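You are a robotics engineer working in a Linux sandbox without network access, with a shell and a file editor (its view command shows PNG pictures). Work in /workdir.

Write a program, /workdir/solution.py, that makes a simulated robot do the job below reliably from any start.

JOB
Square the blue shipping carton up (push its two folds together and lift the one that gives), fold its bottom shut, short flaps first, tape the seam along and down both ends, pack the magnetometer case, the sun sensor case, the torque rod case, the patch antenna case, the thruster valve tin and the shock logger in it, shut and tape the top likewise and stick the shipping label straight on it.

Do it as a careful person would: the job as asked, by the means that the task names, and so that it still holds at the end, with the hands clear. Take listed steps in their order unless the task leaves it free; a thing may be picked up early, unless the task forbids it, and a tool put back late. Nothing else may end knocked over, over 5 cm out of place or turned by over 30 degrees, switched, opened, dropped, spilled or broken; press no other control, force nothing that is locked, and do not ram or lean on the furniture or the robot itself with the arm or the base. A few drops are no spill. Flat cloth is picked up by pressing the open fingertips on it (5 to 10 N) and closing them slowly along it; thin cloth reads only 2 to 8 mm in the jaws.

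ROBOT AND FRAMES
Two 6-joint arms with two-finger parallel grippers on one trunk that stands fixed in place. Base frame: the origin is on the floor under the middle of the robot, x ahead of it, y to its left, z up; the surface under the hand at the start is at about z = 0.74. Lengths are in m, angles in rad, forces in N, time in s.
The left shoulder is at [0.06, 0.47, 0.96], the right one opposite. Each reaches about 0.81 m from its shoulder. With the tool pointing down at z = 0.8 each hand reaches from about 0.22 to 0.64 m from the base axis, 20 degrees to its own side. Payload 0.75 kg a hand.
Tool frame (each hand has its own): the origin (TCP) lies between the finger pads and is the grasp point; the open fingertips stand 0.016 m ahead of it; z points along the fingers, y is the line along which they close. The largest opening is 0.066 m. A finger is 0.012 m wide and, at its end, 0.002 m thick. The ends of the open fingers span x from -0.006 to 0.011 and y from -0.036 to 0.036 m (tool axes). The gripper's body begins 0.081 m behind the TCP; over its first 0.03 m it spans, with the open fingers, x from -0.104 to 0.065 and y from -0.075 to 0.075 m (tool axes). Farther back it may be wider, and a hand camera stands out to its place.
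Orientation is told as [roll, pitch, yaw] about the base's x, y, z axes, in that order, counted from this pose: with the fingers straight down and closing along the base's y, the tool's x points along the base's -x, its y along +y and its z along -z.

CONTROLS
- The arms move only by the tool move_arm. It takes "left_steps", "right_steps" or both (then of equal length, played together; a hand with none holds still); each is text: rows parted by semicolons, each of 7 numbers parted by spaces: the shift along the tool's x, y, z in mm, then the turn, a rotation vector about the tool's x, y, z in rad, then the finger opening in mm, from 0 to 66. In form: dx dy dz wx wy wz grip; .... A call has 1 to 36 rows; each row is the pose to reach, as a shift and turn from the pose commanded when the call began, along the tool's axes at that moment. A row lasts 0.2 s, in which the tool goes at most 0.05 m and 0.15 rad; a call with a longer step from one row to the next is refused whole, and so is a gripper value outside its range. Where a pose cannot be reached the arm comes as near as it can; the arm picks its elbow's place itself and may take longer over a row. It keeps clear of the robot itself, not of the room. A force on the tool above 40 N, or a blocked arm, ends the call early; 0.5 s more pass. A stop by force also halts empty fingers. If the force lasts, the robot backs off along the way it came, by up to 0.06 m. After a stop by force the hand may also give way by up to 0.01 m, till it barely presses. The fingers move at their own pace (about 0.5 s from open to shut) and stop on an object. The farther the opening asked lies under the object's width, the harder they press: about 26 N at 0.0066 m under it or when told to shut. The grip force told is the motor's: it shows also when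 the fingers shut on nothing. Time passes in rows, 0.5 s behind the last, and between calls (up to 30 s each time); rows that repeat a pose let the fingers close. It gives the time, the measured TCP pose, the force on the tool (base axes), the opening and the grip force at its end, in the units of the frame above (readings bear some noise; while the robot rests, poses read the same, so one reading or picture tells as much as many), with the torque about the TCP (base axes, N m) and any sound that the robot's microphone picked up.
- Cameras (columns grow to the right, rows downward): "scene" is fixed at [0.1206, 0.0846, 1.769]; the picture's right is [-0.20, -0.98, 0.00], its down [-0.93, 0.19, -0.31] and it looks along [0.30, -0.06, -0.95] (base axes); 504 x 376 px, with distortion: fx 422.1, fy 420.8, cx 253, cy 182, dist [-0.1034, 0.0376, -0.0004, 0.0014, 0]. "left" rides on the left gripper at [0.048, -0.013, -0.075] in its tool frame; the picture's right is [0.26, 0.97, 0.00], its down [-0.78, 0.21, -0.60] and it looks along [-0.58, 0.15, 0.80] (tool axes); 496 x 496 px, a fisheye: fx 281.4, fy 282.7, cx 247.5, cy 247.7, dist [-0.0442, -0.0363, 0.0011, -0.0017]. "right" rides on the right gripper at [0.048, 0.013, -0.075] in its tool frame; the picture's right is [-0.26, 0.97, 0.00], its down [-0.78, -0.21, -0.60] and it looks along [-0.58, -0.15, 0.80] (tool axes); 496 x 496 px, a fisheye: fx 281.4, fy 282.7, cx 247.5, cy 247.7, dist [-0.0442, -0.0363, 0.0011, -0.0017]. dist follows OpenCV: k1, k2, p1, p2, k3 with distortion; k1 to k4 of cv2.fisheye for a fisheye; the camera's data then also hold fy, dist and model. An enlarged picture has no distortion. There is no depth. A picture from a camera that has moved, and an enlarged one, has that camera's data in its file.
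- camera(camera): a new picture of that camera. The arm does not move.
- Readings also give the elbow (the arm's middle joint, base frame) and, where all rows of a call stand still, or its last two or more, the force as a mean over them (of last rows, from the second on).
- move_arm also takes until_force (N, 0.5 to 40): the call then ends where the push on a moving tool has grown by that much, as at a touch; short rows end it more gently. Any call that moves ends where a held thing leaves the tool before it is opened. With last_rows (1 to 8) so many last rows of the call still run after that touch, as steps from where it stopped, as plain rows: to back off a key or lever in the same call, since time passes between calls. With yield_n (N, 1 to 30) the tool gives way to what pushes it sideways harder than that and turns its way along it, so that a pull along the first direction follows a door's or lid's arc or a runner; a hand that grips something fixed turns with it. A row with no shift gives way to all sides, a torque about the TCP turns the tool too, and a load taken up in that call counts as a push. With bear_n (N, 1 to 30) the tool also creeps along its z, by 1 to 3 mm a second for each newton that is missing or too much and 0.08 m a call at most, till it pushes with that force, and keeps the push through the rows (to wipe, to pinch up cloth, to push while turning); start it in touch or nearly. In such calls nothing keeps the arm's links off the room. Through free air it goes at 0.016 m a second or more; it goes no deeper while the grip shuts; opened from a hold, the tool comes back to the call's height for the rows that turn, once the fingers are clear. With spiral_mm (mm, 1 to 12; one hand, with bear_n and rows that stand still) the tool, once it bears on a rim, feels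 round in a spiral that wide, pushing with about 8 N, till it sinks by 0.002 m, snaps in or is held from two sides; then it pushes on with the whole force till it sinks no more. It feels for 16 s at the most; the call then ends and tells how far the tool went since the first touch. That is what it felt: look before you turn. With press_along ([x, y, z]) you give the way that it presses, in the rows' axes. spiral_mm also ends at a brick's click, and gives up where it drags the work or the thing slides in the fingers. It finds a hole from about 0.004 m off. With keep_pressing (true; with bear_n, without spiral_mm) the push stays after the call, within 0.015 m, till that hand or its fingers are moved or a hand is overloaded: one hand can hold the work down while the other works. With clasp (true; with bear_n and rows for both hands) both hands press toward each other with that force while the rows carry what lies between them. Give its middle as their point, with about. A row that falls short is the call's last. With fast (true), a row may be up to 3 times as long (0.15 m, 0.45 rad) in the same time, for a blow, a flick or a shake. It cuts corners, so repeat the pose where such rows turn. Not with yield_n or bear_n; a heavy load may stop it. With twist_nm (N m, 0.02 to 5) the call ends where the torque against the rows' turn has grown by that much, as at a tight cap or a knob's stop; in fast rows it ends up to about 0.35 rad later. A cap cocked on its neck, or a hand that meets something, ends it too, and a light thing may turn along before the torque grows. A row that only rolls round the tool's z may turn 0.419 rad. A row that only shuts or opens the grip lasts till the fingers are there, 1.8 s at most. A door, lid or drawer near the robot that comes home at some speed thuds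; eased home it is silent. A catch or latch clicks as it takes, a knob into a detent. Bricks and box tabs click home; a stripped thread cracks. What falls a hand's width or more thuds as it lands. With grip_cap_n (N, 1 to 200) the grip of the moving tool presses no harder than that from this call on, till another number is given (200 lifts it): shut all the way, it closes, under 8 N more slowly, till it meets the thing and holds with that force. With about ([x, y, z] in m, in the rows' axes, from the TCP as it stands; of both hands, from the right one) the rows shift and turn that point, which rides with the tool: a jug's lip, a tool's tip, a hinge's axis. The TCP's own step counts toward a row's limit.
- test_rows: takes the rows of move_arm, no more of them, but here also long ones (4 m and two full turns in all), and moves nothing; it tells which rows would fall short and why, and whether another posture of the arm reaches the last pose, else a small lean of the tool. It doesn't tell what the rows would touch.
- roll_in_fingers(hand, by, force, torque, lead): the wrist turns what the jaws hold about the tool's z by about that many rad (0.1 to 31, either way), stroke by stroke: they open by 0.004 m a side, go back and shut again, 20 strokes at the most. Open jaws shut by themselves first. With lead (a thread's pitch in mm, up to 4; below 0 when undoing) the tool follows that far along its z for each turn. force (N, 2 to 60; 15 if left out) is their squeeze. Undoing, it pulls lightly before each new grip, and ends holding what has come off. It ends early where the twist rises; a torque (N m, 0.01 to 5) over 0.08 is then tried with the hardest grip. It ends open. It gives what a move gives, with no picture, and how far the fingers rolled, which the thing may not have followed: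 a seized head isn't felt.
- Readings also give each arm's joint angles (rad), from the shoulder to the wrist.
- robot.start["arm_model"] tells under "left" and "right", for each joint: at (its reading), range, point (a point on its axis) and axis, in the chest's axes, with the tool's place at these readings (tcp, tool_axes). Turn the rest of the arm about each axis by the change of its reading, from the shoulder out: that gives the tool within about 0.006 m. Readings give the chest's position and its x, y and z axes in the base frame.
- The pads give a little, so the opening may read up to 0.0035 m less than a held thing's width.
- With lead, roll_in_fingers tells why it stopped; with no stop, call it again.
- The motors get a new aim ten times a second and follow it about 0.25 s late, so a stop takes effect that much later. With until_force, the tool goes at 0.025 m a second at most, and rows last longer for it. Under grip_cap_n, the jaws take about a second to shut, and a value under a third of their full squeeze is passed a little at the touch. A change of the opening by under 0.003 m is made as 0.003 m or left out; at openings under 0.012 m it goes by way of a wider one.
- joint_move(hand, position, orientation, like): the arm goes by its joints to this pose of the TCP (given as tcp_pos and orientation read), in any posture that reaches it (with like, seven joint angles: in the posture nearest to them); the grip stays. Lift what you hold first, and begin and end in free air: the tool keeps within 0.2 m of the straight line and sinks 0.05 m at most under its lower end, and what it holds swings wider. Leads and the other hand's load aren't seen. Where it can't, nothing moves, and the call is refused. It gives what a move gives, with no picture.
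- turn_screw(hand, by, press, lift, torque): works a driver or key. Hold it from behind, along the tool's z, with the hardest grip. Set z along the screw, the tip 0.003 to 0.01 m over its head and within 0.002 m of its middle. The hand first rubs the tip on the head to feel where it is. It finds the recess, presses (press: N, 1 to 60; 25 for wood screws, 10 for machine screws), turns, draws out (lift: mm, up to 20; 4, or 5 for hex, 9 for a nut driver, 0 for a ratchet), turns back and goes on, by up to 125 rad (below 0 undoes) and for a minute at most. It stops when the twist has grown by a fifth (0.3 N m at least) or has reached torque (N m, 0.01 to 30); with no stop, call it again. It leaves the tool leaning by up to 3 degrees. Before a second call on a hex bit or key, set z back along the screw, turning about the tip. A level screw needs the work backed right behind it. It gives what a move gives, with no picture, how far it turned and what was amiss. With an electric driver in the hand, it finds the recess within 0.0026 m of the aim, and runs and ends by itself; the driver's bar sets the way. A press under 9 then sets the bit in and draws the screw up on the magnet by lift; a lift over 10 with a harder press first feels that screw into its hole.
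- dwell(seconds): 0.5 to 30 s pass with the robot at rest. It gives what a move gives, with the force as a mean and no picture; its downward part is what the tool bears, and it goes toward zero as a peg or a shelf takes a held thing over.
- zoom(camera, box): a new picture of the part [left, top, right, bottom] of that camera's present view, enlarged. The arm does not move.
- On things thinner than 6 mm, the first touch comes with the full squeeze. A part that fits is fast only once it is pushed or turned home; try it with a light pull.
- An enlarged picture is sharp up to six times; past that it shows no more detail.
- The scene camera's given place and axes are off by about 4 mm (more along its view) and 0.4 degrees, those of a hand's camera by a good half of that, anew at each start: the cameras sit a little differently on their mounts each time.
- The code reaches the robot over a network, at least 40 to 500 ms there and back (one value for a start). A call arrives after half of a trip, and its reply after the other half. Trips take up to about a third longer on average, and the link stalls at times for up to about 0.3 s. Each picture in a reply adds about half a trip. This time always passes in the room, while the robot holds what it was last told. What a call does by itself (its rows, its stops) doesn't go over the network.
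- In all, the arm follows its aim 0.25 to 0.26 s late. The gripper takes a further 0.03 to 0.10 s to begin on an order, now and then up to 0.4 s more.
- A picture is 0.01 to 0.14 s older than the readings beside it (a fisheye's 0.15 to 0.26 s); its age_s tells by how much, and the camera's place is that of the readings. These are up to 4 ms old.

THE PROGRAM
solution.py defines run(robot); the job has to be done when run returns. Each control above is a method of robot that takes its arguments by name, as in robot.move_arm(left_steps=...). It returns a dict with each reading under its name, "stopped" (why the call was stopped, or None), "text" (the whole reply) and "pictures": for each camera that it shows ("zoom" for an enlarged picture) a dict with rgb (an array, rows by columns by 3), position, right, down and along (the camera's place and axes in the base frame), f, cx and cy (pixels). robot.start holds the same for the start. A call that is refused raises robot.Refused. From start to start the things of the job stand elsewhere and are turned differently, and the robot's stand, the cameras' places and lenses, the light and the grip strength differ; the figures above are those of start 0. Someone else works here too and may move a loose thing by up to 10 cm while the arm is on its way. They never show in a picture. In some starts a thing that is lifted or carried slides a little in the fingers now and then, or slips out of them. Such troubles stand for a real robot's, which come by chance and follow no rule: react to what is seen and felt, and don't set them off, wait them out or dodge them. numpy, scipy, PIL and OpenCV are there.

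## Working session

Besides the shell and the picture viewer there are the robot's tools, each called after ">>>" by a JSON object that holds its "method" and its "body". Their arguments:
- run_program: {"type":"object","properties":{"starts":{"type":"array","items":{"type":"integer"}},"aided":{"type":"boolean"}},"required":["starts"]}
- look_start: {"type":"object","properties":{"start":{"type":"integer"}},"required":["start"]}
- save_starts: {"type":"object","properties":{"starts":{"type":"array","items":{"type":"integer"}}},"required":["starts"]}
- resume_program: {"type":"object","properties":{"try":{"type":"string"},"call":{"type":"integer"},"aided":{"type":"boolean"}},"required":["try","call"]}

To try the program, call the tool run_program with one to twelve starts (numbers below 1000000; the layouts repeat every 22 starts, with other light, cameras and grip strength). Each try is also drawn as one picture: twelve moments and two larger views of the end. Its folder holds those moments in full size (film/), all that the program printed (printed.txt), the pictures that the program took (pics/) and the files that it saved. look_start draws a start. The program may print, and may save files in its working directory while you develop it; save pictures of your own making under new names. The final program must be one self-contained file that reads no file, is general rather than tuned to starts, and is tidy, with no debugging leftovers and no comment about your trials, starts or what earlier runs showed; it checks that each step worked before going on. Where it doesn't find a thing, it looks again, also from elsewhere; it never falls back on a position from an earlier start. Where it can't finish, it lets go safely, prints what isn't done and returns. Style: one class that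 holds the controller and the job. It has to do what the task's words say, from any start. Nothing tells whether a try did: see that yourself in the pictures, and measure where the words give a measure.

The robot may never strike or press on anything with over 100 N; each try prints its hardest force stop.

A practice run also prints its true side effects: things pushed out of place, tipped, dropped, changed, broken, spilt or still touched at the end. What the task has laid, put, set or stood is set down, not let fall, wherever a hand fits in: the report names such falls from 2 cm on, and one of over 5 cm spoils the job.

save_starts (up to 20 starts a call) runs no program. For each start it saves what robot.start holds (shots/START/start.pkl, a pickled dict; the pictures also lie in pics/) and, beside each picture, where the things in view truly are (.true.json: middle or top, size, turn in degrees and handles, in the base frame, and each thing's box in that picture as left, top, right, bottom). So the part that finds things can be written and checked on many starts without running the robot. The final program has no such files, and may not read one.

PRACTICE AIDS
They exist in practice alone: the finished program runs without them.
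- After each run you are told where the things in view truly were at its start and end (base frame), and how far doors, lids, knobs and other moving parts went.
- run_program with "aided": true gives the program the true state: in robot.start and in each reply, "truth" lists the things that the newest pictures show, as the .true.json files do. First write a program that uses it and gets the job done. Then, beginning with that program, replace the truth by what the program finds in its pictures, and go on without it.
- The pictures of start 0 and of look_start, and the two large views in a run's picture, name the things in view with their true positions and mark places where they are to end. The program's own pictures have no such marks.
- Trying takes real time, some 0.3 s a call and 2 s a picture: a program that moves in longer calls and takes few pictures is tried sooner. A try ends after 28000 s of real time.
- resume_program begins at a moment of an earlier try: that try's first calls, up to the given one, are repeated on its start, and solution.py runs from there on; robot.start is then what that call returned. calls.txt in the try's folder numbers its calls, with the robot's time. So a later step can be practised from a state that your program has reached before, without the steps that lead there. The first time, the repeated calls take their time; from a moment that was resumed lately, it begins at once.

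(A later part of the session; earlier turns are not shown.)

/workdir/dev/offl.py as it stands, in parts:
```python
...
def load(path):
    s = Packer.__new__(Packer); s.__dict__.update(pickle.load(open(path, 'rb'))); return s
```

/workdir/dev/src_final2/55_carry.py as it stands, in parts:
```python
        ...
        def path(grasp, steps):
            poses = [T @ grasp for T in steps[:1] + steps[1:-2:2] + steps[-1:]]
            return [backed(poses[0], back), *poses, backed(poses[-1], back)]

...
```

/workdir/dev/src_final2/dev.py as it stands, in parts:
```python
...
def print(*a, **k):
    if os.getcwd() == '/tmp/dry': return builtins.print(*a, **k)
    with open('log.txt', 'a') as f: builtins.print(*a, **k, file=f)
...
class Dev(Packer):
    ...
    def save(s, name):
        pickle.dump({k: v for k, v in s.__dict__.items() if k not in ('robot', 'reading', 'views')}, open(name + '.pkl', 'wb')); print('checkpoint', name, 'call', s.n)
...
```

View /tmp/a.png

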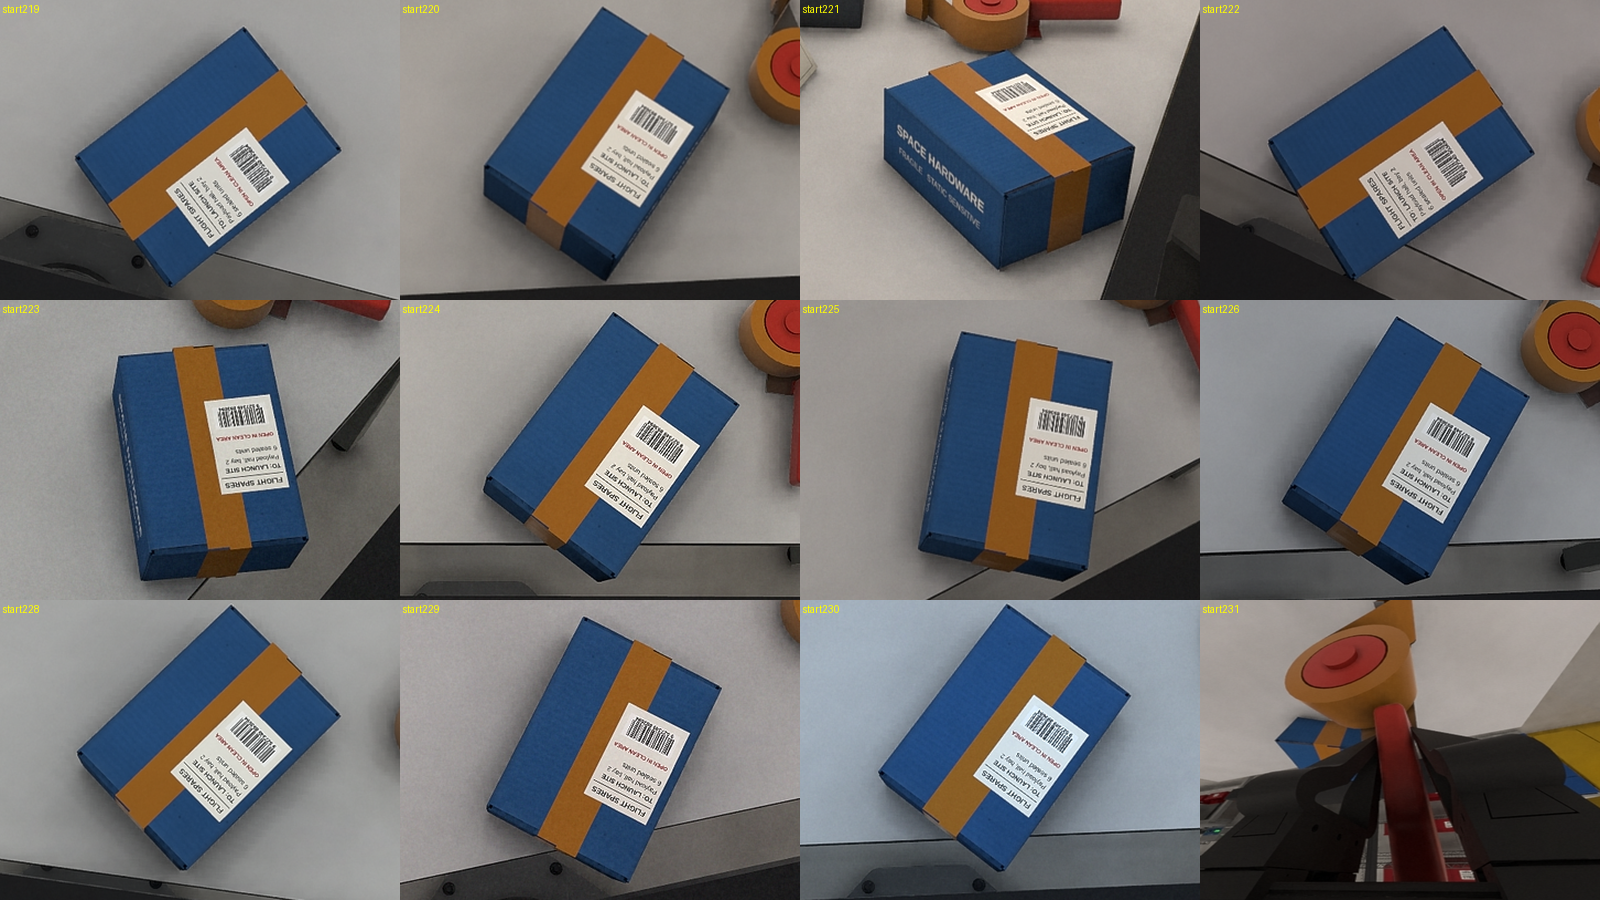

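```bash
cd /workdir; cat src/65_tape.py; ls runs/161_start225* runs/161_start225*/film; 
```

```text
    # ------------------------------------------------------------ taping

    def see_held(self, name, hand, camera, spread):
        """Measure how a thing sits in a hand, from which it may be off by a spread in the hand's axes."""
        T, before = self.at(hand), (self.state.copy(), self.doubt.copy())
        self.expect(name, T @ inverse(self.holds[name]))
        R, lever = T[:3, :3], self.where(name)[:3, 3] - backed(T, TIP)[:3, 3]
        effect = np.block([[R, np.cross(R.T, lever).T], [np.zeros((3, 3)), R]]) * spread
        self.doubt[PART[name], PART[name]] = effect @ effect.T
        self.held[hand] = []
        seen = self.see(name, camera, 0.012) or self.see(name, camera, 0.04)
        self.hold(hand, name, inverse(self.where(name)) @ self.at(hand))
        self.state, self.doubt = before
        return seen

    def slant(self):
        """By how many degrees the gun dips in a hand that points straight down."""
        return math.degrees(math.atan2(self.holds[GUN][0, 2], -self.holds[GUN][2, 2]))

    def on_nose(self, G, degrees):
        """The hand's pose with the gun in it tipped onto its nose, which draws back so as to take up no more room."""
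        G = G @ pose((-0.057 * math.sin(rad(degrees)), 0, 0))
        return turned(G, G[:3, 1] * rad(degrees), apply(G, NOSE)) @ self.holds[GUN]

    def tipping(self, G):
        """The hand's poses while the gun, loose between the pads, turns from lying flat to how it is held."""
        def poses(first):
            last = min(self.slant(), STEEP)
            return [backed(self.on_nose(G, degrees), TIP) for degrees in np.linspace(first, last, 7)]

        return [backed(pose(pads[:3, 3], hand[:3, :3]), -TIP) for pads, hand in zip(poses(0), poses(self.slant()))]

    def raising(self, G):
        """The hand's poses from there on until the gun hangs over its place: steeply, or it would slip round."""
        poses = [self.on_nose(G, degrees) for degrees in np.minimum(self.slant() + np.linspace(0, 16, 4), STEEP)]
        return poses + [shifted(poses[-1], UP * 0.03 - G[:3, 0] * 0.01)]

    def gun_spot(self, G):
        """The gun's pose, turned a little if the wrist's stop is in the way there, and joint angles over its handle."""
        def path(G):
            T = self.tipping(G)[0]
            return {RIGHT: [backed(T, 0.09), T, self.raising(G)[-1]]}

        choices = [turned(G, UP * rad(turn), (G @ GUN_GRASP)[:3, 3]) for turn in (0, 4, -4, 8, -8, 12, -12, 16, -16)]
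        G, q = self.easiest("reach the tape gun", choices, path, GUN, "table", opening=0.04, most=0.4, laden=False)
        return G, q[RIGHT]

    def swing(self, goal):
        """Take the hand to a pose, turning the hanging gun round in free air near the right shoulder."""
        start = self.aim(RIGHT)
        first, last = [azimuth(T[:3, 1]) + SQUARE for T in (start, goal)]

        def path(choice):
            place, pitch, way = choice
            hands = [upright(place, yaw) @ pitched(pitch) @ pose(R=GUN_HOLD[:3, :3])
                     for yaw in first + np.linspace(0, way * (way * (last - first) % (2 * math.pi)), 7)]
            near, far = [shifted(blend(end, T, 0.3), UP * 0.5 * (place[2] - end[2, 3]))
                         for end, T in ((start, hands[0]), (goal, hands[-1]))]
            return [near, *hands, far, goal]

        places = (0.38, -0.47, 1.01), (0.33, -0.5, 1.01), (0.4, -0.56, 1.01), (0.36, -0.45, 1.1)
        gap, best = self.room(RIGHT), (0, None)
        for choice in itertools.product(places, (72, 62), (1, -1)):
            ease = rehearse(RIGHT, [start, *path(choice)], gap, self.posture(RIGHT), best[0])[0]
            best = (ease * 1.05, choice) if ease > best[0] else best
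        if best[0]:
            self.move({RIGHT: path(best[1])}, 0.1)
        else:
            self.travel(RIGHT, goal, near=self.posture(RIGHT), speed=0.1)

    def nudge_gun(self):
        """Press on the fallen gun's top, to tip it over if it stands on its roll, else to draw it toward its place."""
        G = self.where(GUN)
        if abs(G[2, 2]) < 0.5:
            way = -unit(G[:3, 2] * (1, 1, 0))
            top, by, force = apply(G, ROLL) + UP * 0.053 + way * 0.012, way * 0.06 - UP * 0.012, 4
        else:
            way = unit((self.gun_place - G)[:3, 3] * (1, 1, 0))
            top, by, force = apply(G, ROLL / 2) + UP * HEIGHTS[GUN], way * 0.12, 7

        def path(choice):
            turn, tilt, sign = choice
            out = rot(UP * rad(turn)) @ unit((top - SHOULDER[RIGHT]) * (1, 1, 0))
            stations = UP * 0.06, UP * 0.012, 0, by, by * 0.8 + UP * 0.07
            return {RIGHT: [pointing(top + station, out, tilt, x=out * sign) for station in stations]}

        choices = [(turn, tilt, sign) for tilt in (0, 20, 40, -20) for turn in (0, 40, -40) for sign in (-1, 1)]
        choice, q = self.easiest("nudge the tape gun", choices, path, GUN, opening=0, most=0.6)
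        self.travel(RIGHT, q[RIGHT], 0)
        _, above, first, last, away = path(choice)[RIGHT]
        self.move({RIGHT: [above, *[self.pressing(RIGHT, H, -UP * force) for H in (first, last)], away]}, 0.03)
        self.expect(GUN, shifted(G, way * 0.08))
        self.fallen.add(GUN)
        self.park(RIGHT)
        self.check_place(GUN)

    def grasp_handle(self, T, hold):
        """Shut the right hand on the gun's handle at a pose; hold is how the gun is going to sit in it."""
        self.move({RIGHT: T}, 0.06)
        self.set_grip({RIGHT: 0})
        if abs(self.gap(RIGHT) - 0.022) > 0.004:
            raise Failed("the tape gun's handle isn't between the fingers")
        self.hold(RIGHT, GUN, hold)

    def bear_gun(self):
        """Make up for the gun's weight from now on."""
        self.load[RIGHT] = 0.3, apply(inverse(self.holds[GUN]), (0.02, -0.005, -0.005))

    def fetch_gun(self):
        """Lay the gun in its place, right side up: hung by the end of its handle, it can be laid to either side."""
        def path(choice):
            G, (sign, tilt, roll) = self.where(GUN), choice
            end, nose = apply(G, HANDLE_END), unit(G[:3, 0] * (1, 1, 0))
            out = (end - SHOULDER[RIGHT]) * (1, 1, 0)
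            top = end + UP * 0.27 + unit(out) * (np.clip(np.linalg.norm(out), 0.27, 0.42) - np.linalg.norm(out))
            low, half, high = [backed(pointing(p, nose, tilt * share, y=G[:3, 1] * sign) @ rolled(roll * share), -TIP)
                               for p, share in ((end, 1), (end + UP * 0.13 + nose * 0.04, 0.5), (top, 0))]
            return {RIGHT: [backed(low, 0.09), low, half, high]}

        def plan():
            if abs(self.where(GUN)[2, 2]) < 0.5:
                raise Failed("the tape gun doesn't lie flat")
            choices = [(sign, tilt, roll) for roll in (0, 15, -15) for sign in (1, -1)
                       for tilt in (0, 20, -15, 40, -30)]
            chosen[:] = self.easiest("take the tape gun up", choices, path, GUN, "table", opening=0.044, most=0.5)
            return {RIGHT: (chosen[1][RIGHT], 0.044)}

        chosen = []
        for _ in range(2):
            try:
                plan()
            except Failed:
                self.nudge_gun()
        self.approach(GUN, plan)
        _, low, *up = path(chosen[0])[RIGHT]
        self.grasp_handle(low, backed(pointing(HANDLE_END, vec(1, 0, 0), DANGLING, y=(0, chosen[0][0], 0)), -TIP))
        self.move({RIGHT: up}, 0.05)
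        self.bear_gun()
        self.put_gun_back()

    def take_gun(self):
        """Take the gun by its handle and tip it onto its nose, so that it hangs from the hand at a slant."""
        self.check_place(GUN)
        if self.gun_place is not None and self.has_moved(GUN, self.gun_place, 0.12) or self.where(GUN)[2, 2] < 0.5:
            self.fetch_gun()
        self.holds[GUN] = GUN_HOLD
        self.approach(GUN, lambda: {RIGHT: (self.gun_spot(self.where(GUN))[1], 0.04)})
        self.gun_place = self.where(GUN) if self.gun_place is None else self.gun_place
        G = self.gun_spot(self.where(GUN))[0]
        self.grasp_handle(self.tipping(G)[0], GUN_HOLD)
        self.set_grip({RIGHT: 0}, grip_cap_n=10)
        self.move({RIGHT: self.tipping(G)}, 0.05, rest=2)
        self.set_grip({RIGHT: 0}, grip_cap_n=200)
        self.move({RIGHT: self.raising(G)[:-1]}, 0.05)
        self.bear_gun()
        self.move({RIGHT: self.raising(G)[-1]}, 0.05)
        self.see_gun()
        self.swing(self.stroke(self.where(CARTON))[0])

    def see_gun(self):
        """Measure how the gun sits in the hand, in which it may have slid or turned."""
        return self.see_held(GUN, RIGHT, RIGHT, vec(0.005, 0.001, 0.005, 0.03, 0.1, 0.03))

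    def lift_gun(self):
        """Take the gun from wherever it is at the carton to where the stroke begins."""
        T = self.where(CARTON)
        along, across, height = apply(inverse(T) @ self.at(RIGHT) @ inverse(self.holds[GUN]), ROLLER)
        if abs(across) < 0.05:
            self.roll((along, max(height - TOP, 0.04), along * 200), (-0.165, 0.045, -10), speed=0.06)

    def return_gun(self):
        """See to it that the gun lies where it was first taken from, also after a fall."""
        def astray():
            return GUN in self.fallen or np.greater(apart(self.gun_place, self.where(GUN)), (0.04, rad(25))).any()

        if self.holding[RIGHT]:
            self.put_gun_back()
        if astray():
            self.check_place(GUN)
            self.fetch_gun()
        if astray():
            raise Failed("the tape gun isn't in its place")

    def put_gun_back(self):
        """Set the held gun on its nose at its place, let it turn in the fingers till it lies flat, and let go."""
        G = self.gun_spot(self.gun_place)[0]
        self.swing(self.raising(G)[-1])
        self.see_gun()
        self.move({RIGHT: self.raising(G)[-2::-1]}, 0.04)
        if self.slant() < STEEP:
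            self.set_grip({RIGHT: 0}, grip_cap_n=10)
        self.load[RIGHT] = NO_LOAD
        self.move({RIGHT: self.tipping(G)[::-1]}, 0.05, rest=2)
        self.let_go(RIGHT, 0.04)
        self.move({RIGHT: backed(self.aim(RIGHT), 0.09)})
        self.expect(GUN, G)
        self.holds[GUN] = GUN_HOLD
        self.park(RIGHT)
        self.check_place(GUN)

    def rolling(self, T, *points):
        """The hand's poses for the gun's roller to be at points (along the seam, over the top, lean of the gun)."""
        guns = [facing((along, 0, TOP + height), (0, 1, 0), x=(-math.sin(rad(lean)), 0, -math.cos(rad(lean))))
                for along, height, lean in points]
        return [T @ gun @ pose(-ROLLER) @ self.holds[GUN] for gun in guns]

    def stroke(self, T):
        """The outline of the whole taping stroke, for planning."""
        return self.rolling(T, (-0.165, 0.03, -15), (-0.152, -0.045, -48), (-0.135, 0.012, -48), (-0.11, 0.03, -5),
                            (0, 0.012, 5), (0.126, 0.012, 28), (0.155, 0, 68), (0.135, -0.04, 68), (0.16, 0.07, 40))

    def seam_search(self, T):
        """The choices, their paths and the opening with which the left hand may hold the carton beside its seam."""
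        return ([(along, turn) for turn in (10, 30, 50) for along in (0, 0.04)],
                lambda choice: {LEFT: [shifted(self.straddle(T), UP * 0.04), self.beside_seam(T, choice)]}, 0.04)

    def ease_of_taping(self, T, most=0.9):
        """How easy it is to fold the long flaps, which turns the carton a little, to take the gun and to tape."""
        at_gun = placed(inverse(self.where(GUN) @ GUN_GRASP) @ T, self.hull())
        most = min(most, clearance(np.vstack([finger_balls(0.04), PALM]), at_gun) / 0.035,
                   max(0.2, rehearse(RIGHT, self.stroke(T @ upright((0, 0, 0), rad(5))))[0]))
        return self.ease_of(([0], lambda _: {RIGHT: self.stroke(T)}, 0.02), self.long_flap_search(LEFT, T),
                            self.seam_search(T), self.long_flap_search(RIGHT, T), most=most)

    def roll(self, *points, speed=0.025):
        """Lead the gun's roller through points. Tells whether tape was heard to come off the roll."""
        def reachable(along, height, lean):
            leans = lean * np.linspace(1, 0.6, 11)
            poses = self.rolling(self.where(CARTON), *[(along, height, less) for less in leans])
            return next((T for T in poses if spare_reach(RIGHT, T) > 0.012), poses[-1])

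        self.heard.clear()
        if not self.move({RIGHT: [reachable(*point) for point in points]}, speed, rest=1):
            raise Failed("the tape gun was stopped")
        return "rip" in self.heard

    def press_roller(self, point, inward):
        """Step the roller from a point in the air into the card, until it trails its aim or pries the fingers open.

        Gives the point that is then aimed at.
        """
        def trails(aim):
            self.roll(aim)
            G = inverse(self.where(CARTON)) @ self.at(RIGHT) @ inverse(self.holds[GUN])
            return vec((aim[:2] - (apply(G, ROLLER) - UP * TOP)[::2]) @ inward[:2], self.gap(RIGHT))

        self.roll(point, speed=0.04)
        self.see_gun()
        free = trails(point + inward * 0.006)
        for depth in np.arange(0.02, 0.052, 0.003):
            if (trails(point + inward * depth) - free > (0.009, 0.0004)).any():
                return point + inward * depth
        raise Failed("the tape gun doesn't meet the carton")

    def tape_stretch(self, point, inward, firmer, onward):
        """Set the roller on and roll it onward, again and harder if no tape is heard. Gives the aim at the end."""
        for aim in self.press_roller(point, inward) + np.outer(firmer + vec(0, 0.003, 0.006, 0.009), inward):
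            if self.roll(aim, aim + onward, speed=0.02):
                return aim + onward
        raise Failed("the tape doesn't stick")

    def before_wall(self, side, height, leans):
        """The point before an end wall with the squarest lean there is room for, which pries the fingers least."""
        def path(lean):
            points = (side * 0.155, height, lean), (side * 0.135, height - 0.005, lean)
            return {RIGHT: self.rolling(self.where(CARTON), *points)}

        roll_hangs_low = side < 0
        try:
            lean = self.easiest("", leans, path, CARTON, least=0.39, most=0.4, laden=roll_hangs_low)[0]
        except Failed:
            lean = leans[-1]
        return vec(side * 0.155, height, lean)

    def tape_wall(self, side, heights, leans):
        """Tape an end wall from one height to another."""
        first, last = [self.before_wall(side, height, leans) for height in heights]
        return self.tape_stretch(first, vec(-side, 0, 0), 0.004, last - first)

    def hold_beside_seam(self):
        """Take the left hand off the seam, and hold the carton down with it beside that."""
        T = self.where(CARTON)
        choice, q = self.easiest("hold the carton", *self.seam_search(T)[:2], CARTON, opening=0.04)
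        H = self.beside_seam(T, choice)
        if self.at(LEFT)[2, 3] > H[2, 3] + 0.04:
            self.travel(LEFT, q[LEFT])
        self.move({LEFT: [shifted(self.straddle(T), UP * 0.04), (shifted(H, UP * 0.04), 0.04)]}, 0.1)
        self.move({LEFT: self.pressing(LEFT, H, -UP * 11)}, 0.04)

    def roll_off_top(self, height):
        """Roll along the rest of the seam and round its left end."""
        self.roll((0.06, height, 12), (0.126, height + 0.002, 28), (0.138, height + 0.016, 35), (0.157, 0.028, 50))

    def bare_seam(self):
        """Of twelve points along the seam, those at which the scene camera shows no tape."""
        seam = apply(self.where(CARTON), [(u, 0, TOP) for u in np.linspace(-0.11, 0.11, 12)])
        return seam[self.looks_like(TAPE, seam) < 0.5]

    def tear_off(self):
        """Draw the gun away, which parts the tape, and clear the top. Tells whether all of the seam is seen taped.

        The left hand looks at what the right arm hides from the scene camera.
        """
        self.roll((0.16, 0.07, 40), speed=0.06)
        self.move({LEFT: shifted(self.at(LEFT), UP * 0.06 - self.where(CARTON)[:3, 1] * 0.04)})
        self.park(LEFT)
        self.roll((0.05, 0.05, 20), (-0.165, 0.045, -10), speed=0.08)
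        self.see_carton([90] * 4, (48, 90, 48, 90))
        unseen = self.bare_seam()
        if len(unseen) and self.look_from_above(LEFT, unseen.mean(0), 0.16, (0.5, 0)):
            unseen = unseen[self.looks_like(TAPE, unseen, LEFT) < 0.5]
            self.park(LEFT)
        return not len(unseen)

    def lay_tape(self):
        """Roll the tape up the right end wall, along the seam and down the left end wall."""
        landing, down = vec(-0.108, 0.034, -5), vec(0, -1, 0)
        along = self.tape_wall(-1, (-0.042, 0.002), (-60, -56, -52, -48))[0]
        self.roll((along, 0.004, -45), (along, 0.03, -35), (-0.108, 0.034, -12))
        height = self.tape_stretch(landing, down, 0.006, vec(0.078, 0, 5))[1]
        self.hold_beside_seam()
        self.roll_off_top(height)
        along, height, _ = self.tape_wall(1, (-0.005, -0.048), (82, 78, 74, 70, 66))
        self.roll((along, height, 60), (0.155, height, 50))
        for firmer in (0.007, 0.01, None):
            if self.tear_off():
                return
            if firmer:
                self.hold_beside_seam()
                aim = self.press_roller(landing, down) + down * firmer
                self.roll(aim)
                self.roll_off_top(aim[1])
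        raise Failed("the tape has a gap")

    def end_is_bare(self, hand, side):
        """Look at an end wall from the hand on its side. Tells whether blue shows where the tape should come down."""
        def strip():
            return apply(self.where(CARTON), [(side * (LENGTH / 2 + CARD), 0, TOP - depth) for depth in TAPE_DEPTHS])

        def path(choice):
            turn, tilt, distance = choice
            toward = rot(UP * rad(turn)) @ self.where(CARTON)[:3, 0] * -side
            return {hand: [backed(pointing(strip().mean(0), toward, tilt, x=-toward), distance)]}

        self.see_carton()
        choices = itertools.product((0, 25, -25, 45, -45), (35, 22), (0.13, 0.17))
        q = self.easiest("look at the carton's end", choices, path, opening=OPEN, most=0.7)[1]
        self.travel(hand, q[hand], OPEN)
        self.see(CARTON, hand, 0.01)
        blue = self.looks_like(CARTON, strip(), hand, 0.05) > 0.5
        self.park(hand)
        return blue.sum() > 1

    def finish_taping(self):
        """Put the gun back and see that the tape comes down both end walls. If it doesn't, tape once more."""
        self.return_gun()
        if any(self.end_is_bare(*end) for end in SIDES):
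            self.shut_and_tape()
            self.return_gun()
            if any(self.end_is_bare(*end) for end in SIDES):
                raise Failed("the tape doesn't come down both ends")
runs/161_start225:
calls.txt
film
film.png
pics
printed.txt
solution.py

runs/161_start225/film:
00_0s.png
01_43s.png
02_98s.png
03_148s.png
04_212s.png
05_315s.png
06_492s.png
07_688s.png
08_857s.png
09_1013s.png
10_1252s.png
11_1422s.png
```

```bash
cd /workdir; cat src/80_job.py; for s in 225 230 231; do ls runs/161_start$s/film runs/161_start$s/pics | tr '\n' ' ' | cut -c1-2500; echo; done; cat runs/161_start231/printed.txt
```

```text
    # ------------------------------------------------------------ the job

    def shut_and_tape(self):
        """Fold the upper flaps, the short ones first, and tape them, going on from where they are seen to be."""
        half_done = [(a, 88, b, 88) for a, b in ((0, 0), (48, 48), (90, 48), (48, 90)) if self.short_flaps_shut()]
        self.see_carton(self.flaps(), *half_done, (0, 0, 0, 0))
        if not self.short_flaps_shut():
            self.fold_short_flaps()
        if self.flaps()[::2].max() < 20:
            self.slide_open(ASLANT, self.ease_of_taping)
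        elif (ease := self.ease_of_taping(self.where(CARTON))) < 0.4:
            self.look_round()
            if better := [spot for spot in self.rated(self.spots(ASLANT), self.ease_of_taping) if spot[1] > ease + 0.2]:
                self.slide_shut(better)
        if self.flaps().min() > 76 and len(self.bare_seam()) < 8:
            self.hold_beside_seam()
        else:
            self.fold_long_flaps()
        self.take_gun()
        self.lay_tape()

    def turn_over(self):
        """Stand the carton on its taped bottom, if possible where it is easy to pack."""
        if not self.lower_flaps:
            self.lower_flaps = SQUARE
            self.expect_carton(self.where(CARTON) @ rolled(180), (90, 0, 0, 0, 0))
        self.make_room()
        self.stand_up(lambda T, most: max(min(most, 0.25), self.ease_of_packing(T, most)))

    def clear_hands(self):
        """Draw the hands back from what they touch, lay down what they hold, and park them."""
        for hand in sorted(HANDS, key=lambda hand: bool(self.holding[hand])):
            name, T = self.holding[hand], self.at(hand)
            if not name and self.reading[hand + "_grip_force"] > 5:
                self.let_go(hand, self.gap(hand) + 0.015)
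            path = [T, backed(T, 0.008), shifted(backed(T, 0.012), UP * 0.06)]
            if T[2, 3] < 1 and rehearse(hand, path, start=self.posture(hand))[0]:
                self.move({hand: path}, 0.06)
            if name == GUN:
                self.lift_gun()
                self.put_gun_back()
            elif name in ITEMS:
                self.put_aside(hand)
            self.park(hand)

    def attempt(self, step, *arguments):
        """Do a step. After a mishap, clear the hands and begin it anew. Tells whether it got done."""
        for again in range(4):
            try:
                if again:
                    self.clear_hands()
                step(*arguments)
                return True
            except (Failed, self.robot.Refused, LookupError, ValueError, cv2.error) as mishap:
                print(f"Mishap: {mishap}.")
        return False

    def steps(self):
        """The job, as (what it is in words, the step, its arguments)."""
        return [("check the arms by their cameras", self.calibrate), ("find the things", self.survey),
                ("make room", self.make_room), ("square the carton up", self.square_up),
                ("stand it bottom up", self.stand_up), ("shut and tape its bottom", self.shut_and_tape),
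                ("put the gun down and check the tape", self.finish_taping),
                ("turn the carton over", self.turn_over), *[("pack the " + name, self.pack, name) for name in ITEMS],
                ("shut and tape the top", self.shut_and_tape),
                ("put the gun back and check the tape", self.finish_taping),
                ("lay the label on", self.lay_label), ("press its end on", self.smooth_label),
                ("see that the label is straight", self.check_label)]

    def do_job(self):
        """Do the steps in their order, up to one that fails; a flaw in the tape or the gun's place holds nothing up."""
        undone, stuck = [], False
        for words, step, *arguments in self.steps():
            if stuck or not self.attempt(step, *arguments):
                undone.append(words)
                stuck = stuck or step != self.finish_taping
        if self.holding[RIGHT] == LABEL:
            self.attempt(self.return_label)
        self.attempt(self.clear_hands)
        print(f"Not done: {'; '.join(undone)}." if undone else "The carton is packed, taped and labelled.")


def run(robot):
    Packer(robot).do_job()
runs/161_start225/film: 00_0s.png 01_43s.png 02_98s.png 03_148s.png 04_212s.png 05_315s.png 06_492s.png 07_688s.png 08_857s.png 09_1013s.png 10_1252s.png 11_1422s.png  runs/161_start225/pics: 000_left.json 000_left.png 000_right.json 000_right.png 000_scene.json 000_scene.png 006_zoom.json 006_zoom.png 007_zoom.json 007_zoom.png 008_zoom.json 008_zoom.png 012_zoom.json 012_zoom.png 016_zoom.json 016_zoom.png 019_zoom.json 019_zoom.png 023_zoom.json 023_zoom.png 029_zoom.json 029_zoom.png 032_zoom.json 032_zoom.png 036_zoom.json 036_zoom.png 040_zoom.json 040_zoom.png 042_zoom.json 042_zoom.png 043_zoom.json 043_zoom.png 044_zoom.json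 044_zoom.png 045_zoom.json 045_zoom.png 047_zoom.json 047_zoom.png 048_zoom.json 048_zoom.png 049_zoom.json 049_zoom.png 050_zoom.json 050_zoom.png 051_zoom.json 051_zoom.png 052_zoom.json 052_zoom.png 053_zoom.json 053_zoom.png 054_zoom.json 054_zoom.png 055_zoom.json 055_zoom.png 056_zoom.json 056_zoom.png 057_zoom.json 057_zoom.png 058_zoom.json 058_zoom.png 064_zoom.json 064_zoom.png 066_zoom.json 066_zoom.png 085_zoom.json 085_zoom.png 090_zoom.json 090_zoom.png 092_zoom.json 092_zoom.png 108_zoom.json 108_zoom.png 112_zoom.json 112_zoom.png 114_zoom.json 114_zoom.png 115_zoom.json 115_zoom.png 120_zoom.json 120_zoom.png 123_zoom.json 123_zoom.png 135_zoom.json 135_zoom.png 136_zoom.json 136_zoom.png 141_zoom.json 141_zoom.png 143_zoom.json 143_zoom.png 152_zoom.json 152_zoom.png 153_zoom.json 153_zoom.png 154_zoom.json 154_zoom.png 155_zoom.json 155_zoom.png 160_zoom.json 160_zoom.png 162_zoom.json 162_zoom.png 173_zoom.json 173_zoom.png 178_zoom.json 178_zoom.png 180_zoom.json 180_zoom.png 187_zoom.json 187_zoom.png 188_zoom.json 188_zoom.png 191_zoom.json 191_zoom.png 201_zoom.json 201_zoom.png 208_zoom.json 208_zoom.png 222_zoom.json 222_zoom.png 239_zoom.json 239_zoom.png 255_zoom.json 255_zoom.png 256_zoom.json 256_zoom.png 263_zoom.json 263_zoom.png 264_zoom.json 264_zoom.png 265_zoom.json 265_zoom.png 266_zoom.json 266_zoom.png 267_zoom.json 267_zoom.png 270_zoom.json 270_zoom.png 278_zoom.json 278_zoom.png 280_zoom.json 280_zoom.png 287_zoom.json 287_zoom.png 288_zoom.json 288_zoom.png 292_zoom.json 292_zoom.png 294_zoom.json 294_zoom.png 296_zoom.json 296_zoom.png 299_zoom.json 299_zoom.png 301_zoom.json 301_zoom.png 303_zoom.json 303_zoom.png 304_zoom.json 304_zoom.png 305_zoom.json 305_zoom.png 306_zoom.json 306_zoom.png 307_zoom.json 307_zoom.png 313_zoom.json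 313_zoom.png 315_zoom.json 315_zoom.png 326_zoom.

runs/161_start230/film: 00_0s.png 01_40s.png 02_101s.png 03_143s.png 04_237s.png 05_354s.png 06_556s.png 07_770s.png 08_958s.png 09_1121s.png 10_1388s.png 11_1545s.png  runs/161_start230/pics: 000_left.json 000_left.png 000_right.json 000_right.png 000_scene.json 000_scene.png 007_zoom.json 007_zoom.png 008_zoom.json 008_zoom.png 009_zoom.json 009_zoom.png 013_zoom.json 013_zoom.png 017_zoom.json 017_zoom.png 020_zoom.json 020_zoom.png 024_zoom.json 024_zoom.png 029_zoom.json 029_zoom.png 033_zoom.json 033_zoom.png 037_zoom.json 037_zoom.png 040_zoom.json 040_zoom.png 043_zoom.json 043_zoom.png 044_zoom.json 044_zoom.png 045_zoom.json 045_zoom.png 046_zoom.json 046_zoom.png 047_zoom.json 047_zoom.png 049_zoom.json 049_zoom.png 050_zoom.json 050_zoom.png 051_zoom.json 051_zoom.png 052_zoom.json 052_zoom.png 053_zoom.json 053_zoom.png 054_zoom.json 054_zoom.png 055_zoom.json 055_zoom.png 056_zoom.json 056_zoom.png 060_zoom.json 060_zoom.png 067_zoom.json 067_zoom.png 071_zoom.json 071_zoom.png 087_zoom.json 087_zoom.png 091_zoom.json 091_zoom.png 095_zoom.json 095_zoom.png 110_zoom.json 110_zoom.png 114_zoom.json 114_zoom.png 115_zoom.json 115_zoom.png 120_zoom.json 120_zoom.png 122_zoom.json 122_zoom.png 140_zoom.json 140_zoom.png 145_zoom.json 145_zoom.png 147_zoom.json 147_zoom.png 160_zoom.json 160_zoom.png 164_zoom.json 164_zoom.png 166_zoom.json 166_zoom.png 167_zoom.json 167_zoom.png 168_zoom.json 168_zoom.png 173_zoom.json 173_zoom.png 175_zoom.json 175_zoom.png 188_zoom.json 188_zoom.png 189_zoom.json 189_zoom.png 193_zoom.json 193_zoom.png 195_zoom.json 195_zoom.png 203_zoom.json 203_zoom.png 204_zoom.json 204_zoom.png 205_zoom.json 205_zoom.png 210_zoom.json 210_zoom.png 212_zoom.json 212_zoom.png 223_zoom.json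 223_zoom.png 228_zoom.json 228_zoom.png 230_zoom.json 230_zoom.png 237_zoom.json 237_zoom.png 238_zoom.json 238_zoom.png 241_zoom.json 241_zoom.png 251_zoom.json 251_zoom.png 258_zoom.json 258_zoom.png 272_zoom.json 272_zoom.png 287_zoom.json 287_zoom.png 304_zoom.json 304_zoom.png 305_zoom.json 305_zoom.png 309_zoom.json 309_zoom.png 317_zoom.json 317_zoom.png 318_zoom.json 318_zoom.png 321_zoom.json 321_zoom.png 323_zoom.json 323_zoom.png 325_zoom.json 325_zoom.png 328_zoom.json 328_zoom.png 330_zoom.json 330_zoom.png 333_zoom.json 333_zoom.png 334_zoom.json 334_zoom.png 335_zoom.json 335_zoom.png 336_zoom.json 336_zoom.png 341_zoom.json 341_zoom.png 343_zoom.json 343_zoom.png 354_zoom.json 354_zoom.png 355_zoom.json 355_zoom.png 359_zoom

runs/161_start231/film: 00_0s.png 01_50s.png 02_122s.png 03_203s.png 04_335s.png 05_541s.png 06_846s.png 07_1053s.png 08_1307s.png 09_1615s.png 10_2105s.png 11_2486s.png  runs/161_start231/pics: 000_left.json 000_left.png 000_right.json 000_right.png 000_scene.json 000_scene.png 007_zoom.json 007_zoom.png 008_zoom.json 008_zoom.png 009_zoom.json 009_zoom.png 013_zoom.json 013_zoom.png 017_zoom.json 017_zoom.png 020_zoom.json 020_zoom.png 024_zoom.json 024_zoom.png 030_zoom.json 030_zoom.png 033_zoom.json 033_zoom.png 037_zoom.json 037_zoom.png 041_zoom.json 041_zoom.png 043_zoom.json 043_zoom.png 044_zoom.json 044_zoom.png 045_zoom.json 045_zoom.png 046_zoom.json 046_zoom.png 048_zoom.json 048_zoom.png 049_zoom.json 049_zoom.png 050_zoom.json 050_zoom.png 051_zoom.json 051_zoom.png 052_zoom.json 052_zoom.png 053_zoom.json 053_zoom.png 054_zoom.json 054_zoom.png 055_zoom.json 055_zoom.png 056_zoom.json 056_zoom.png 060_zoom.json 060_zoom.png 076_zoom.json 076_zoom.png 081_zoom.json 081_zoom.png 082_zoom.json 082_zoom.png 087_zoom.json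 087_zoom.png 089_zoom.json 089_zoom.png 1000_zoom.json 1000_zoom.png 1003_zoom.json 1003_zoom.png 1005_zoom.json 1005_zoom.png 1007_zoom.json 1007_zoom.png 1010_zoom.json 1010_zoom.png 1012_zoom.json 1012_zoom.png 1014_zoom.json 1014_zoom.png 1017_zoom.json 1017_zoom.png 1024_zoom.json 1024_zoom.png 1025_zoom.json 1025_zoom.png 1046_zoom.json 1046_zoom.png 1047_zoom.json 1047_zoom.png 108_zoom.json 108_zoom.png 113_zoom.json 113_zoom.png 115_zoom.json 115_zoom.png 131_zoom.json 131_zoom.png 134_zoom.json 134_zoom.png 136_zoom.json 136_zoom.png 137_zoom.json 137_zoom.png 144_zoom.json 144_zoom.png 146_zoom.json 146_zoom.png 158_zoom.json 158_zoom.png 159_zoom.json 159_zoom.png 163_zoom.json 163_zoom.png 165_zoom.json 165_zoom.png 174_zoom.json 174_zoom.png 175_zoom.json 175_zoom.png 176_zoom.json 176_zoom.png 181_zoom.json 181_zoom.png 183_zoom.json 183_zoom.png 194_zoom.json 194_zoom.png 199_zoom.json 199_zoom.png 201_zoom.json 201_zoom.png 208_zoom.json 208_zoom.png 209_zoom.json 209_zoom.png 212_zoom.json 212_zoom.png 222_zoom.json 222_zoom.png 229_zoom.json 229_zoom.png 242_zoom.json 242_zoom.png 258_zoom.json 258_zoom.png 273_zoom.json 273_zoom.png 274_zoom.json 274_zoom.png 278_zoom.json 278_zoom.png 286_zoom.json 286_zoom.png 287_zoom.json 287_zoom.png 290_zoom.json 290_zoom.png 292_zoom.json 292_zoom.png 295_zoom.json 295_zoom.png 298_zoom.json 298_zoom.png 300_zoom.json 300_zoom.png 302_zoom.json 302_zoom.png 303_zoom.

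Mishap: the tape doesn't come down both ends.
Mishap: the tape doesn't come down both ends.
Mishap: the tape doesn't come down both ends.
The carton is packed, taped and labelled.
```

View /workdir/runs/161_start231/film.png

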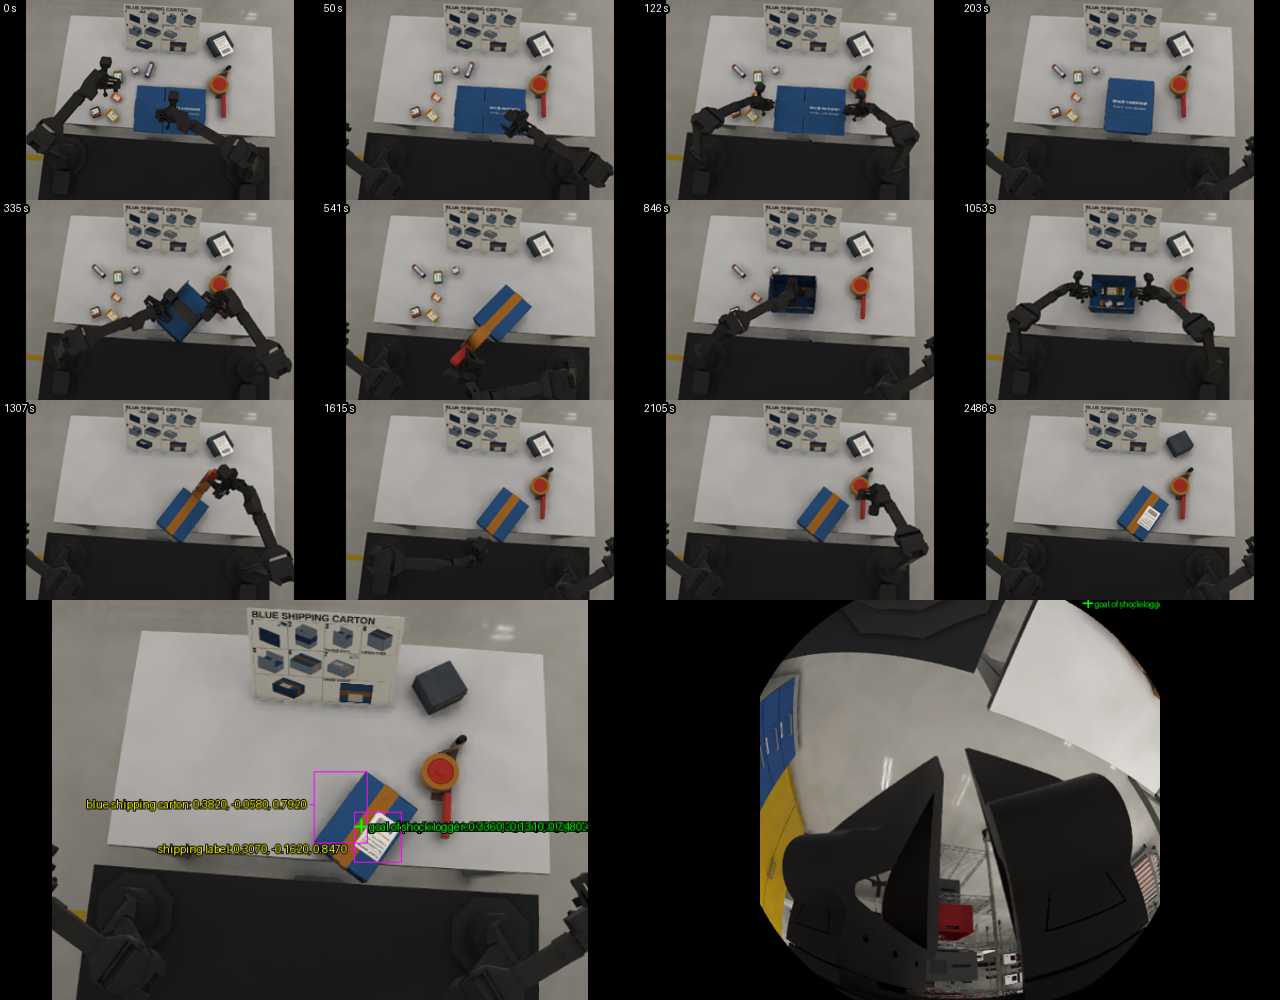

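```bash
cd /workdir; cat > dev/inside.py <<'E'
#!/usr/bin/env python3
# inside.py RUN START...: the looks into the open carton after the last item
import sys, glob, json, re, os
import numpy as np
from PIL import Image, ImageDraw
run=sys.argv[1]; starts=sys.argv[2:]
W=Image.new('RGB',(4*400,300*len(starts)))
for j,s in enumerate(starts):
    d=f'/workdir/runs/{run}_start{s}'
    calls=open(d+'/calls.txt').read().splitlines()
    print(calls[300][:200])
    fs=sorted(glob.glob(d+'/pics/*_zoom.png'), key=lambda f:int(os.path.basename(f).split('_')[0]))
    print(s,len(fs),len(calls))
E
python3 dev/inside.py 161 225 230 231; sed -n 1,269p src/70_pack.py | grep -n "def " ; grep -n "def slide_open" -B2 -A60 src/55_carry.py
```

```text
301 703.6 s zoom
225 154 602
301 720.2 s move_arm
230 152 634
301 736.5 s move_arm
231 220 978
4:    def item_grasps(self, name, pitches):
19:    def best_grasp(self, name, then=lambda hand, grasp: 1):
23:        def path(grasp):
40:    def glide(self, hand, path, speed, slack=0.008):
45:    def pick(self, name, *then):
49:        def plan():
69:    def put(self, hand, name, path, q):
92:    def draw_nearer(self, name):
100:        def shift(hand, turn):
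103:        def path(choice):
115:        def plan():
136:    def set_aside(self, name, ease):
154:    def put_aside(self, hand):
160:        def path(choice):
176:    def work_space(self, longer=0.07, wider=0.11, ahead=0.02):
181:    def make_room(self):
183:        def ease():
195:    def slot_search(self, hand, name, grasp, T):
205:        def path(choice):
218:        def margin(choice):
227:    def ease_of_packing(self, T, most=0.9):
235:    def fell_in(self, name):
237:        def over_carton(margin):
250:    def pack(self, name):
252:        def ease(hand, grasp):
100-        self.slide(spots, grasps, CLASP, CLASP)
101-
102:    def slide_open(self, places, ease):
103-        """Slide the carton by its two standing long flaps to the one of some places where it is easiest to go on."""
104-        def grasps(side, *_):
105-            over_short_flap = ((0.08, 40), (0.09, 60)) if self.short_flaps_shut() else ()
106-            across, height = -side * (WIDTH + CARD) / 2, HINGE[0] + FLAP - 0.035
107-            return [pointing(vec(side * along, across, height), vec(-side, 0, 0), tilt, y=(0, sign, 0))
108-                    for along, tilt in ((0.06, 20), (0.06, 0), *over_short_flap, (0, 0)) for sign in (1, -1)]
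109-
110-        self.look_round()
111-        spots = self.rated(self.spots(places), ease)
112-        for _ in range(4):
113-            if 0.6 * self.slide(spots, grasps, 0.04, 0, 0.003) < ease(self.where(CARTON)):
114-                return
115-        raise Failed("the carton doesn't get to where it is needed")
116-
117-    def carry(self, spots, grasps, wide, narrow, lift=0.0, squeeze=0):
118-        """Take the carton in both hands to the best of some rated spots. Gives that one's rating.
119-
120-        grasps(side, start, goal) gives a hand's choices; the fingers come at a wide opening and hold at a narrow one.
121-        """
122-        others = balls_round(self.surroundings(CARTON, "table", "platform"))
123-        way = {}
124-
125-        def course(goal):
126-            start = self.resting(self.where(CARTON))
127-            between = [self.resting(blend(start, goal, t), lift) for t in np.linspace(0, 1, 9)]
128-            return [start, *between, self.resting(goal, min(lift, 0.006)), goal]
129-
130-        def path(grasp, steps):
131-            poses = [T @ grasp for T in steps[:1] + steps[1:-2:2] + steps[-1:]]
132-            return [backed(poses[0], back), *poses, backed(poses[-1], back)]
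133-
134-        def plan():
135-            best = 0
136-            for goal, rating in spots:
137-                if rating <= 1.1 * best:
138-                    continue
139-                steps, tried = course(goal), {}
140-                ease = min(rating, *[0.2 + clearance(others, placed(T, self.hull())) / 0.02 for T in steps[3:]])
141-                try:
142-                    for hand, side in SIDES:
143-                        tried[hand] = self.easiest("hold the carton", grasps(side, steps[0], goal),
144-                                                   lambda grasp: {hand: path(grasp, steps)}, CARTON,
145-                                                   opening=wide, least=1.1 * best, most=ease)
146-                        ease = self.ease
147-                except Failed:
148-                    continue
149-                best = ease
150-                way.update(tried, goal=goal, rating=rating)
151-            if not best:
152-                raise Failed("there is no way to move the carton")
153-            return {hand: (way[hand][1][hand], wide) for hand in HANDS}
154-
155-        def holding(poses):
156-            return {hand: [self.pressing(hand, T @ way[hand][0], -side * squeeze * T[:3, 0]) for T in poses]
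157-                    for hand, side in SIDES}
158-
159-        def beside(T, *gaps):
160-            return {hand: [backed(T @ way[hand][0], gap) for gap in gaps] for hand in HANDS}
161-
162-        back = 0.035 if narrow else 0.06
```

```bash
cd /workdir; cat dev/walls2.py; grep -n "def spots" -A22 src/*.py | cut -d- -f3- ; grep -n "def rated" -A14 src/5*.py| cut -d- -f3-; grep -n "ASLANT" src/00_head.py
```

```text
import sys,glob,json,cv2,numpy as np
from PIL import Image, ImageDraw
run=sys.argv[1]; ds=sorted(glob.glob(f'/workdir/runs/{run}_start*'))
if len(sys.argv)>2: ds=[d for d in ds if d.split('start')[-1] in sys.argv[2:]]
rows=[]
for d in ds:
    r=[]; prev=None
    for f in sorted(glob.glob(d+'/pics/*_zoom.json'),key=lambda f:int(f.split('/')[-1].split('_')[0])):
        j=json.load(open(f)); p=np.array(j['position'])
        if p[2]<1.4 and prev is not None and np.linalg.norm(p-prev)<0.002 and j['along'][2]>-0.85:
            h=cv2.cvtColor(cv2.imread(f[:-5]+'.png'),cv2.COLOR_BGR2HSV)
            blue=((abs(h[...,0].astype(int)-106)<12)&(h[...,1]>90)).mean(); brown=((abs(h[...,0].astype(int)-15)<8)&(h[...,1]>90)).mean()
            if blue>0.35 and brown>0.06: r.append((f[:-5]+'.png','L' if p[0]<0.33 else 'R'))
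        prev=p
    rows.append(r)
W=125; per=12; cells=[]
for d,r in zip(ds,rows):
    if len(cells)%per+len(r)>per and len(cells)%per: cells+=[None]*(per-len(cells)%per)
    cells+=[(d,)+x for x in r]; cells+=[None]*(-len(cells)%6)
im=Image.new('RGB',(per*W,W*((len(cells)+per-1)//per)),'white'); dr=ImageDraw.Draw(im)
for i,c in enumerate(cells):
    if c: x,y=(i%per)*W,(i//per)*W; im.paste(Image.open(c[1]).rotate(180).resize((W-2,W-2)),(x,y)); dr.text((x+2,y+W-14),c[0].split('start')[-1]+' '+c[2]+' '+c[1].split('/')[-1].split('_')[0],fill='yellow')
im.save('/tmp/a.png')
src/55_carry.py:13:    def spots(self, places, *rolls):
        """The carton's poses at places (x, y, yaw), with x counted from as near to the robot as the table allows."""
        near = max(self.edge + 0.085, 0.35)
        return [self.resting(upright((near + x, y, 0), rad(yaw)) @ rolled(roll))
                for x, y, yaw in places for roll in rolls or [0]]

    def rated(self, spots, then=lambda T, most: most):
        """The spots that are clear of other things, each with how easy then(T, most) finds the next steps there."""
        others = balls_round(self.surroundings(CARTON, "table", "platform"))
        rooms = [(T, min(0.9, clearance(others, placed(T, self.hull())) / 0.025)) for T in spots]
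        return [(T, then(T, room)) for T, room in rooms if room > 0]

    def see_carton(self, *flaps):
        """Measure where the squared carton is; its upper flaps are as they were, or at one of these sets of angles."""
        T = self.resting(self.where(CARTON))
        self.see_guesses([(T, (90, *angles)) for angles in flaps or [self.flaps()]])

    def upper_side(self, T):
        """Which side of the taped carton is seen to be up near a pose: -1 its bottom, 0 a printed wall, 1 its open top.

        Its outline is much the same in all three cases.
        """
        middle = upright((*placed(T, self.hull())[0, 0, :2], TABLE + 0.18), azimuth(T[:3, 0]))
src/55_carry.py:19:    def rated(self, spots, then=lambda T, most: most):
        """The spots that are clear of other things, each with how easy then(T, most) finds the next steps there."""
        others = balls_round(self.surroundings(CARTON, "table", "platform"))
        rooms = [(T, min(0.9, clearance(others, placed(T, self.hull())) / 0.025)) for T in spots]
        return [(T, then(T, room)) for T, room in rooms if room > 0]

    def see_carton(self, *flaps):
        """Measure where the squared carton is; its upper flaps are as they were, or at one of these sets of angles."""
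        T = self.resting(self.where(CARTON))
        self.see_guesses([(T, (90, *angles)) for angles in flaps or [self.flaps()]])

    def upper_side(self, T):
        """Which side of the taped carton is seen to be up near a pose: -1 its bottom, 0 a printed wall, 1 its open top.

        Its outline is much the same in all three cases.
```

```bash
cd /workdir; cat > dev/inside.py <<'E'
#!/usr/bin/env python3
# inside.py RUN START...: looks from above that show most of the open carton's floor, the last four of each start
import sys, glob, json, os, cv2
import numpy as np
from PIL import Image, ImageDraw
run=sys.argv[1]; starts=sys.argv[2:]
N=5
W=Image.new('RGB',(N*300,260*len(starts)))
for j,s in enumerate(starts):
    d=f'/workdir/runs/{run}_start{s}'
    fs=sorted(glob.glob(d+'/pics/*_zoom.png'), key=lambda f:int(os.path.basename(f).split('_')[0]))
    keep=[]
    for f in fs[len(fs)//3:]:
        m=json.load(open(f[:-4]+'.json'))
        if m['position'][2]<1.4: continue
        h=cv2.cvtColor(cv2.imread(f),cv2.COLOR_BGR2HSV)
        blue=((abs(h[...,0].astype(int)-106)<12)&(h[...,1]>90)).astype(np.uint8)
        if blue.mean()<0.12: continue
        brown=((abs(h[...,0].astype(int)-15)<8)&(h[...,1]>120))
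        pts=cv2.findNonZero(cv2.erode(blue,np.ones((5,5),np.uint8)))
        hull=np.zeros_like(blue); cv2.fillConvexPoly(hull,cv2.convexHull(pts),1)
        white=((h[...,1]<60)&(h[...,2]>90)&(cv2.erode(hull,np.ones((25,25),np.uint8))>0)).sum()/hull.sum()
        b=(brown&(hull>0)).sum()/hull.sum()
        if b>0.09 and keep and len(keep)>3 and int(os.path.basename(f).split('_')[0])>400: break
        if white>0.015 and b<0.09: keep.append(f)
    for i,f in enumerate(keep[-N-2:-2]):
        im=Image.open(f).convert('RGB'); w,h=im.size
        im=im.crop((int(w*.16),int(h*.16),int(w*.84),int(h*.84))).resize((300,260),Image.LANCZOS)
        ImageDraw.Draw(im).text((3,3),s+' '+os.path.basename(f),fill=(255,255,0)); W.paste(im,(i*300,j*260))
W.save('/tmp/a.png')
E
python3 dev/inside.py 161 225 230 231; grep -n "ASLANT =" -A2 src/*.py; grep -n "def slide_shut" -A10 src/55_carry.py
```

```text
src/05_shapes.py:92:ASLANT = [(x, y, yaw) for x, yaw in ((0, 140), (0, 135), (0, 145), (0.03, 135), (-0.025, 140), (-0.025, 145),
src/05_shapes.py-93-                                     (0.03, 145), (0.03, 125), (0.06, 130))
src/05_shapes.py-94-          for y in (-0.13, -0.1, -0.16, -0.07, -0.19)]
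91:    def slide_shut(self, spots):
92-        """Slide the carton, folded side up, to the best of some rated spots; each hand goes astride a corner."""
93-        def grasps(side, start, _):
94-            up = np.round(start[2, :3])
95-            corner = side * vec(1, -up[2], 0)
96-            tip = corner * (LENGTH / 2 + CARD, WIDTH / 2 + CARD, 0) + unit(corner) * (0.005 - CLASP / 2) + up * 0.02
97-            return [facing(tip, -up * math.cos(rad(tilt)) - unit(corner) * math.sin(rad(tilt)),
98-                           y=np.cross(up, corner) * sign) for tilt in (55, 40) for sign in (1, -1)]
99-
100-        self.slide(spots, grasps, CLASP, CLASP)
101-
```

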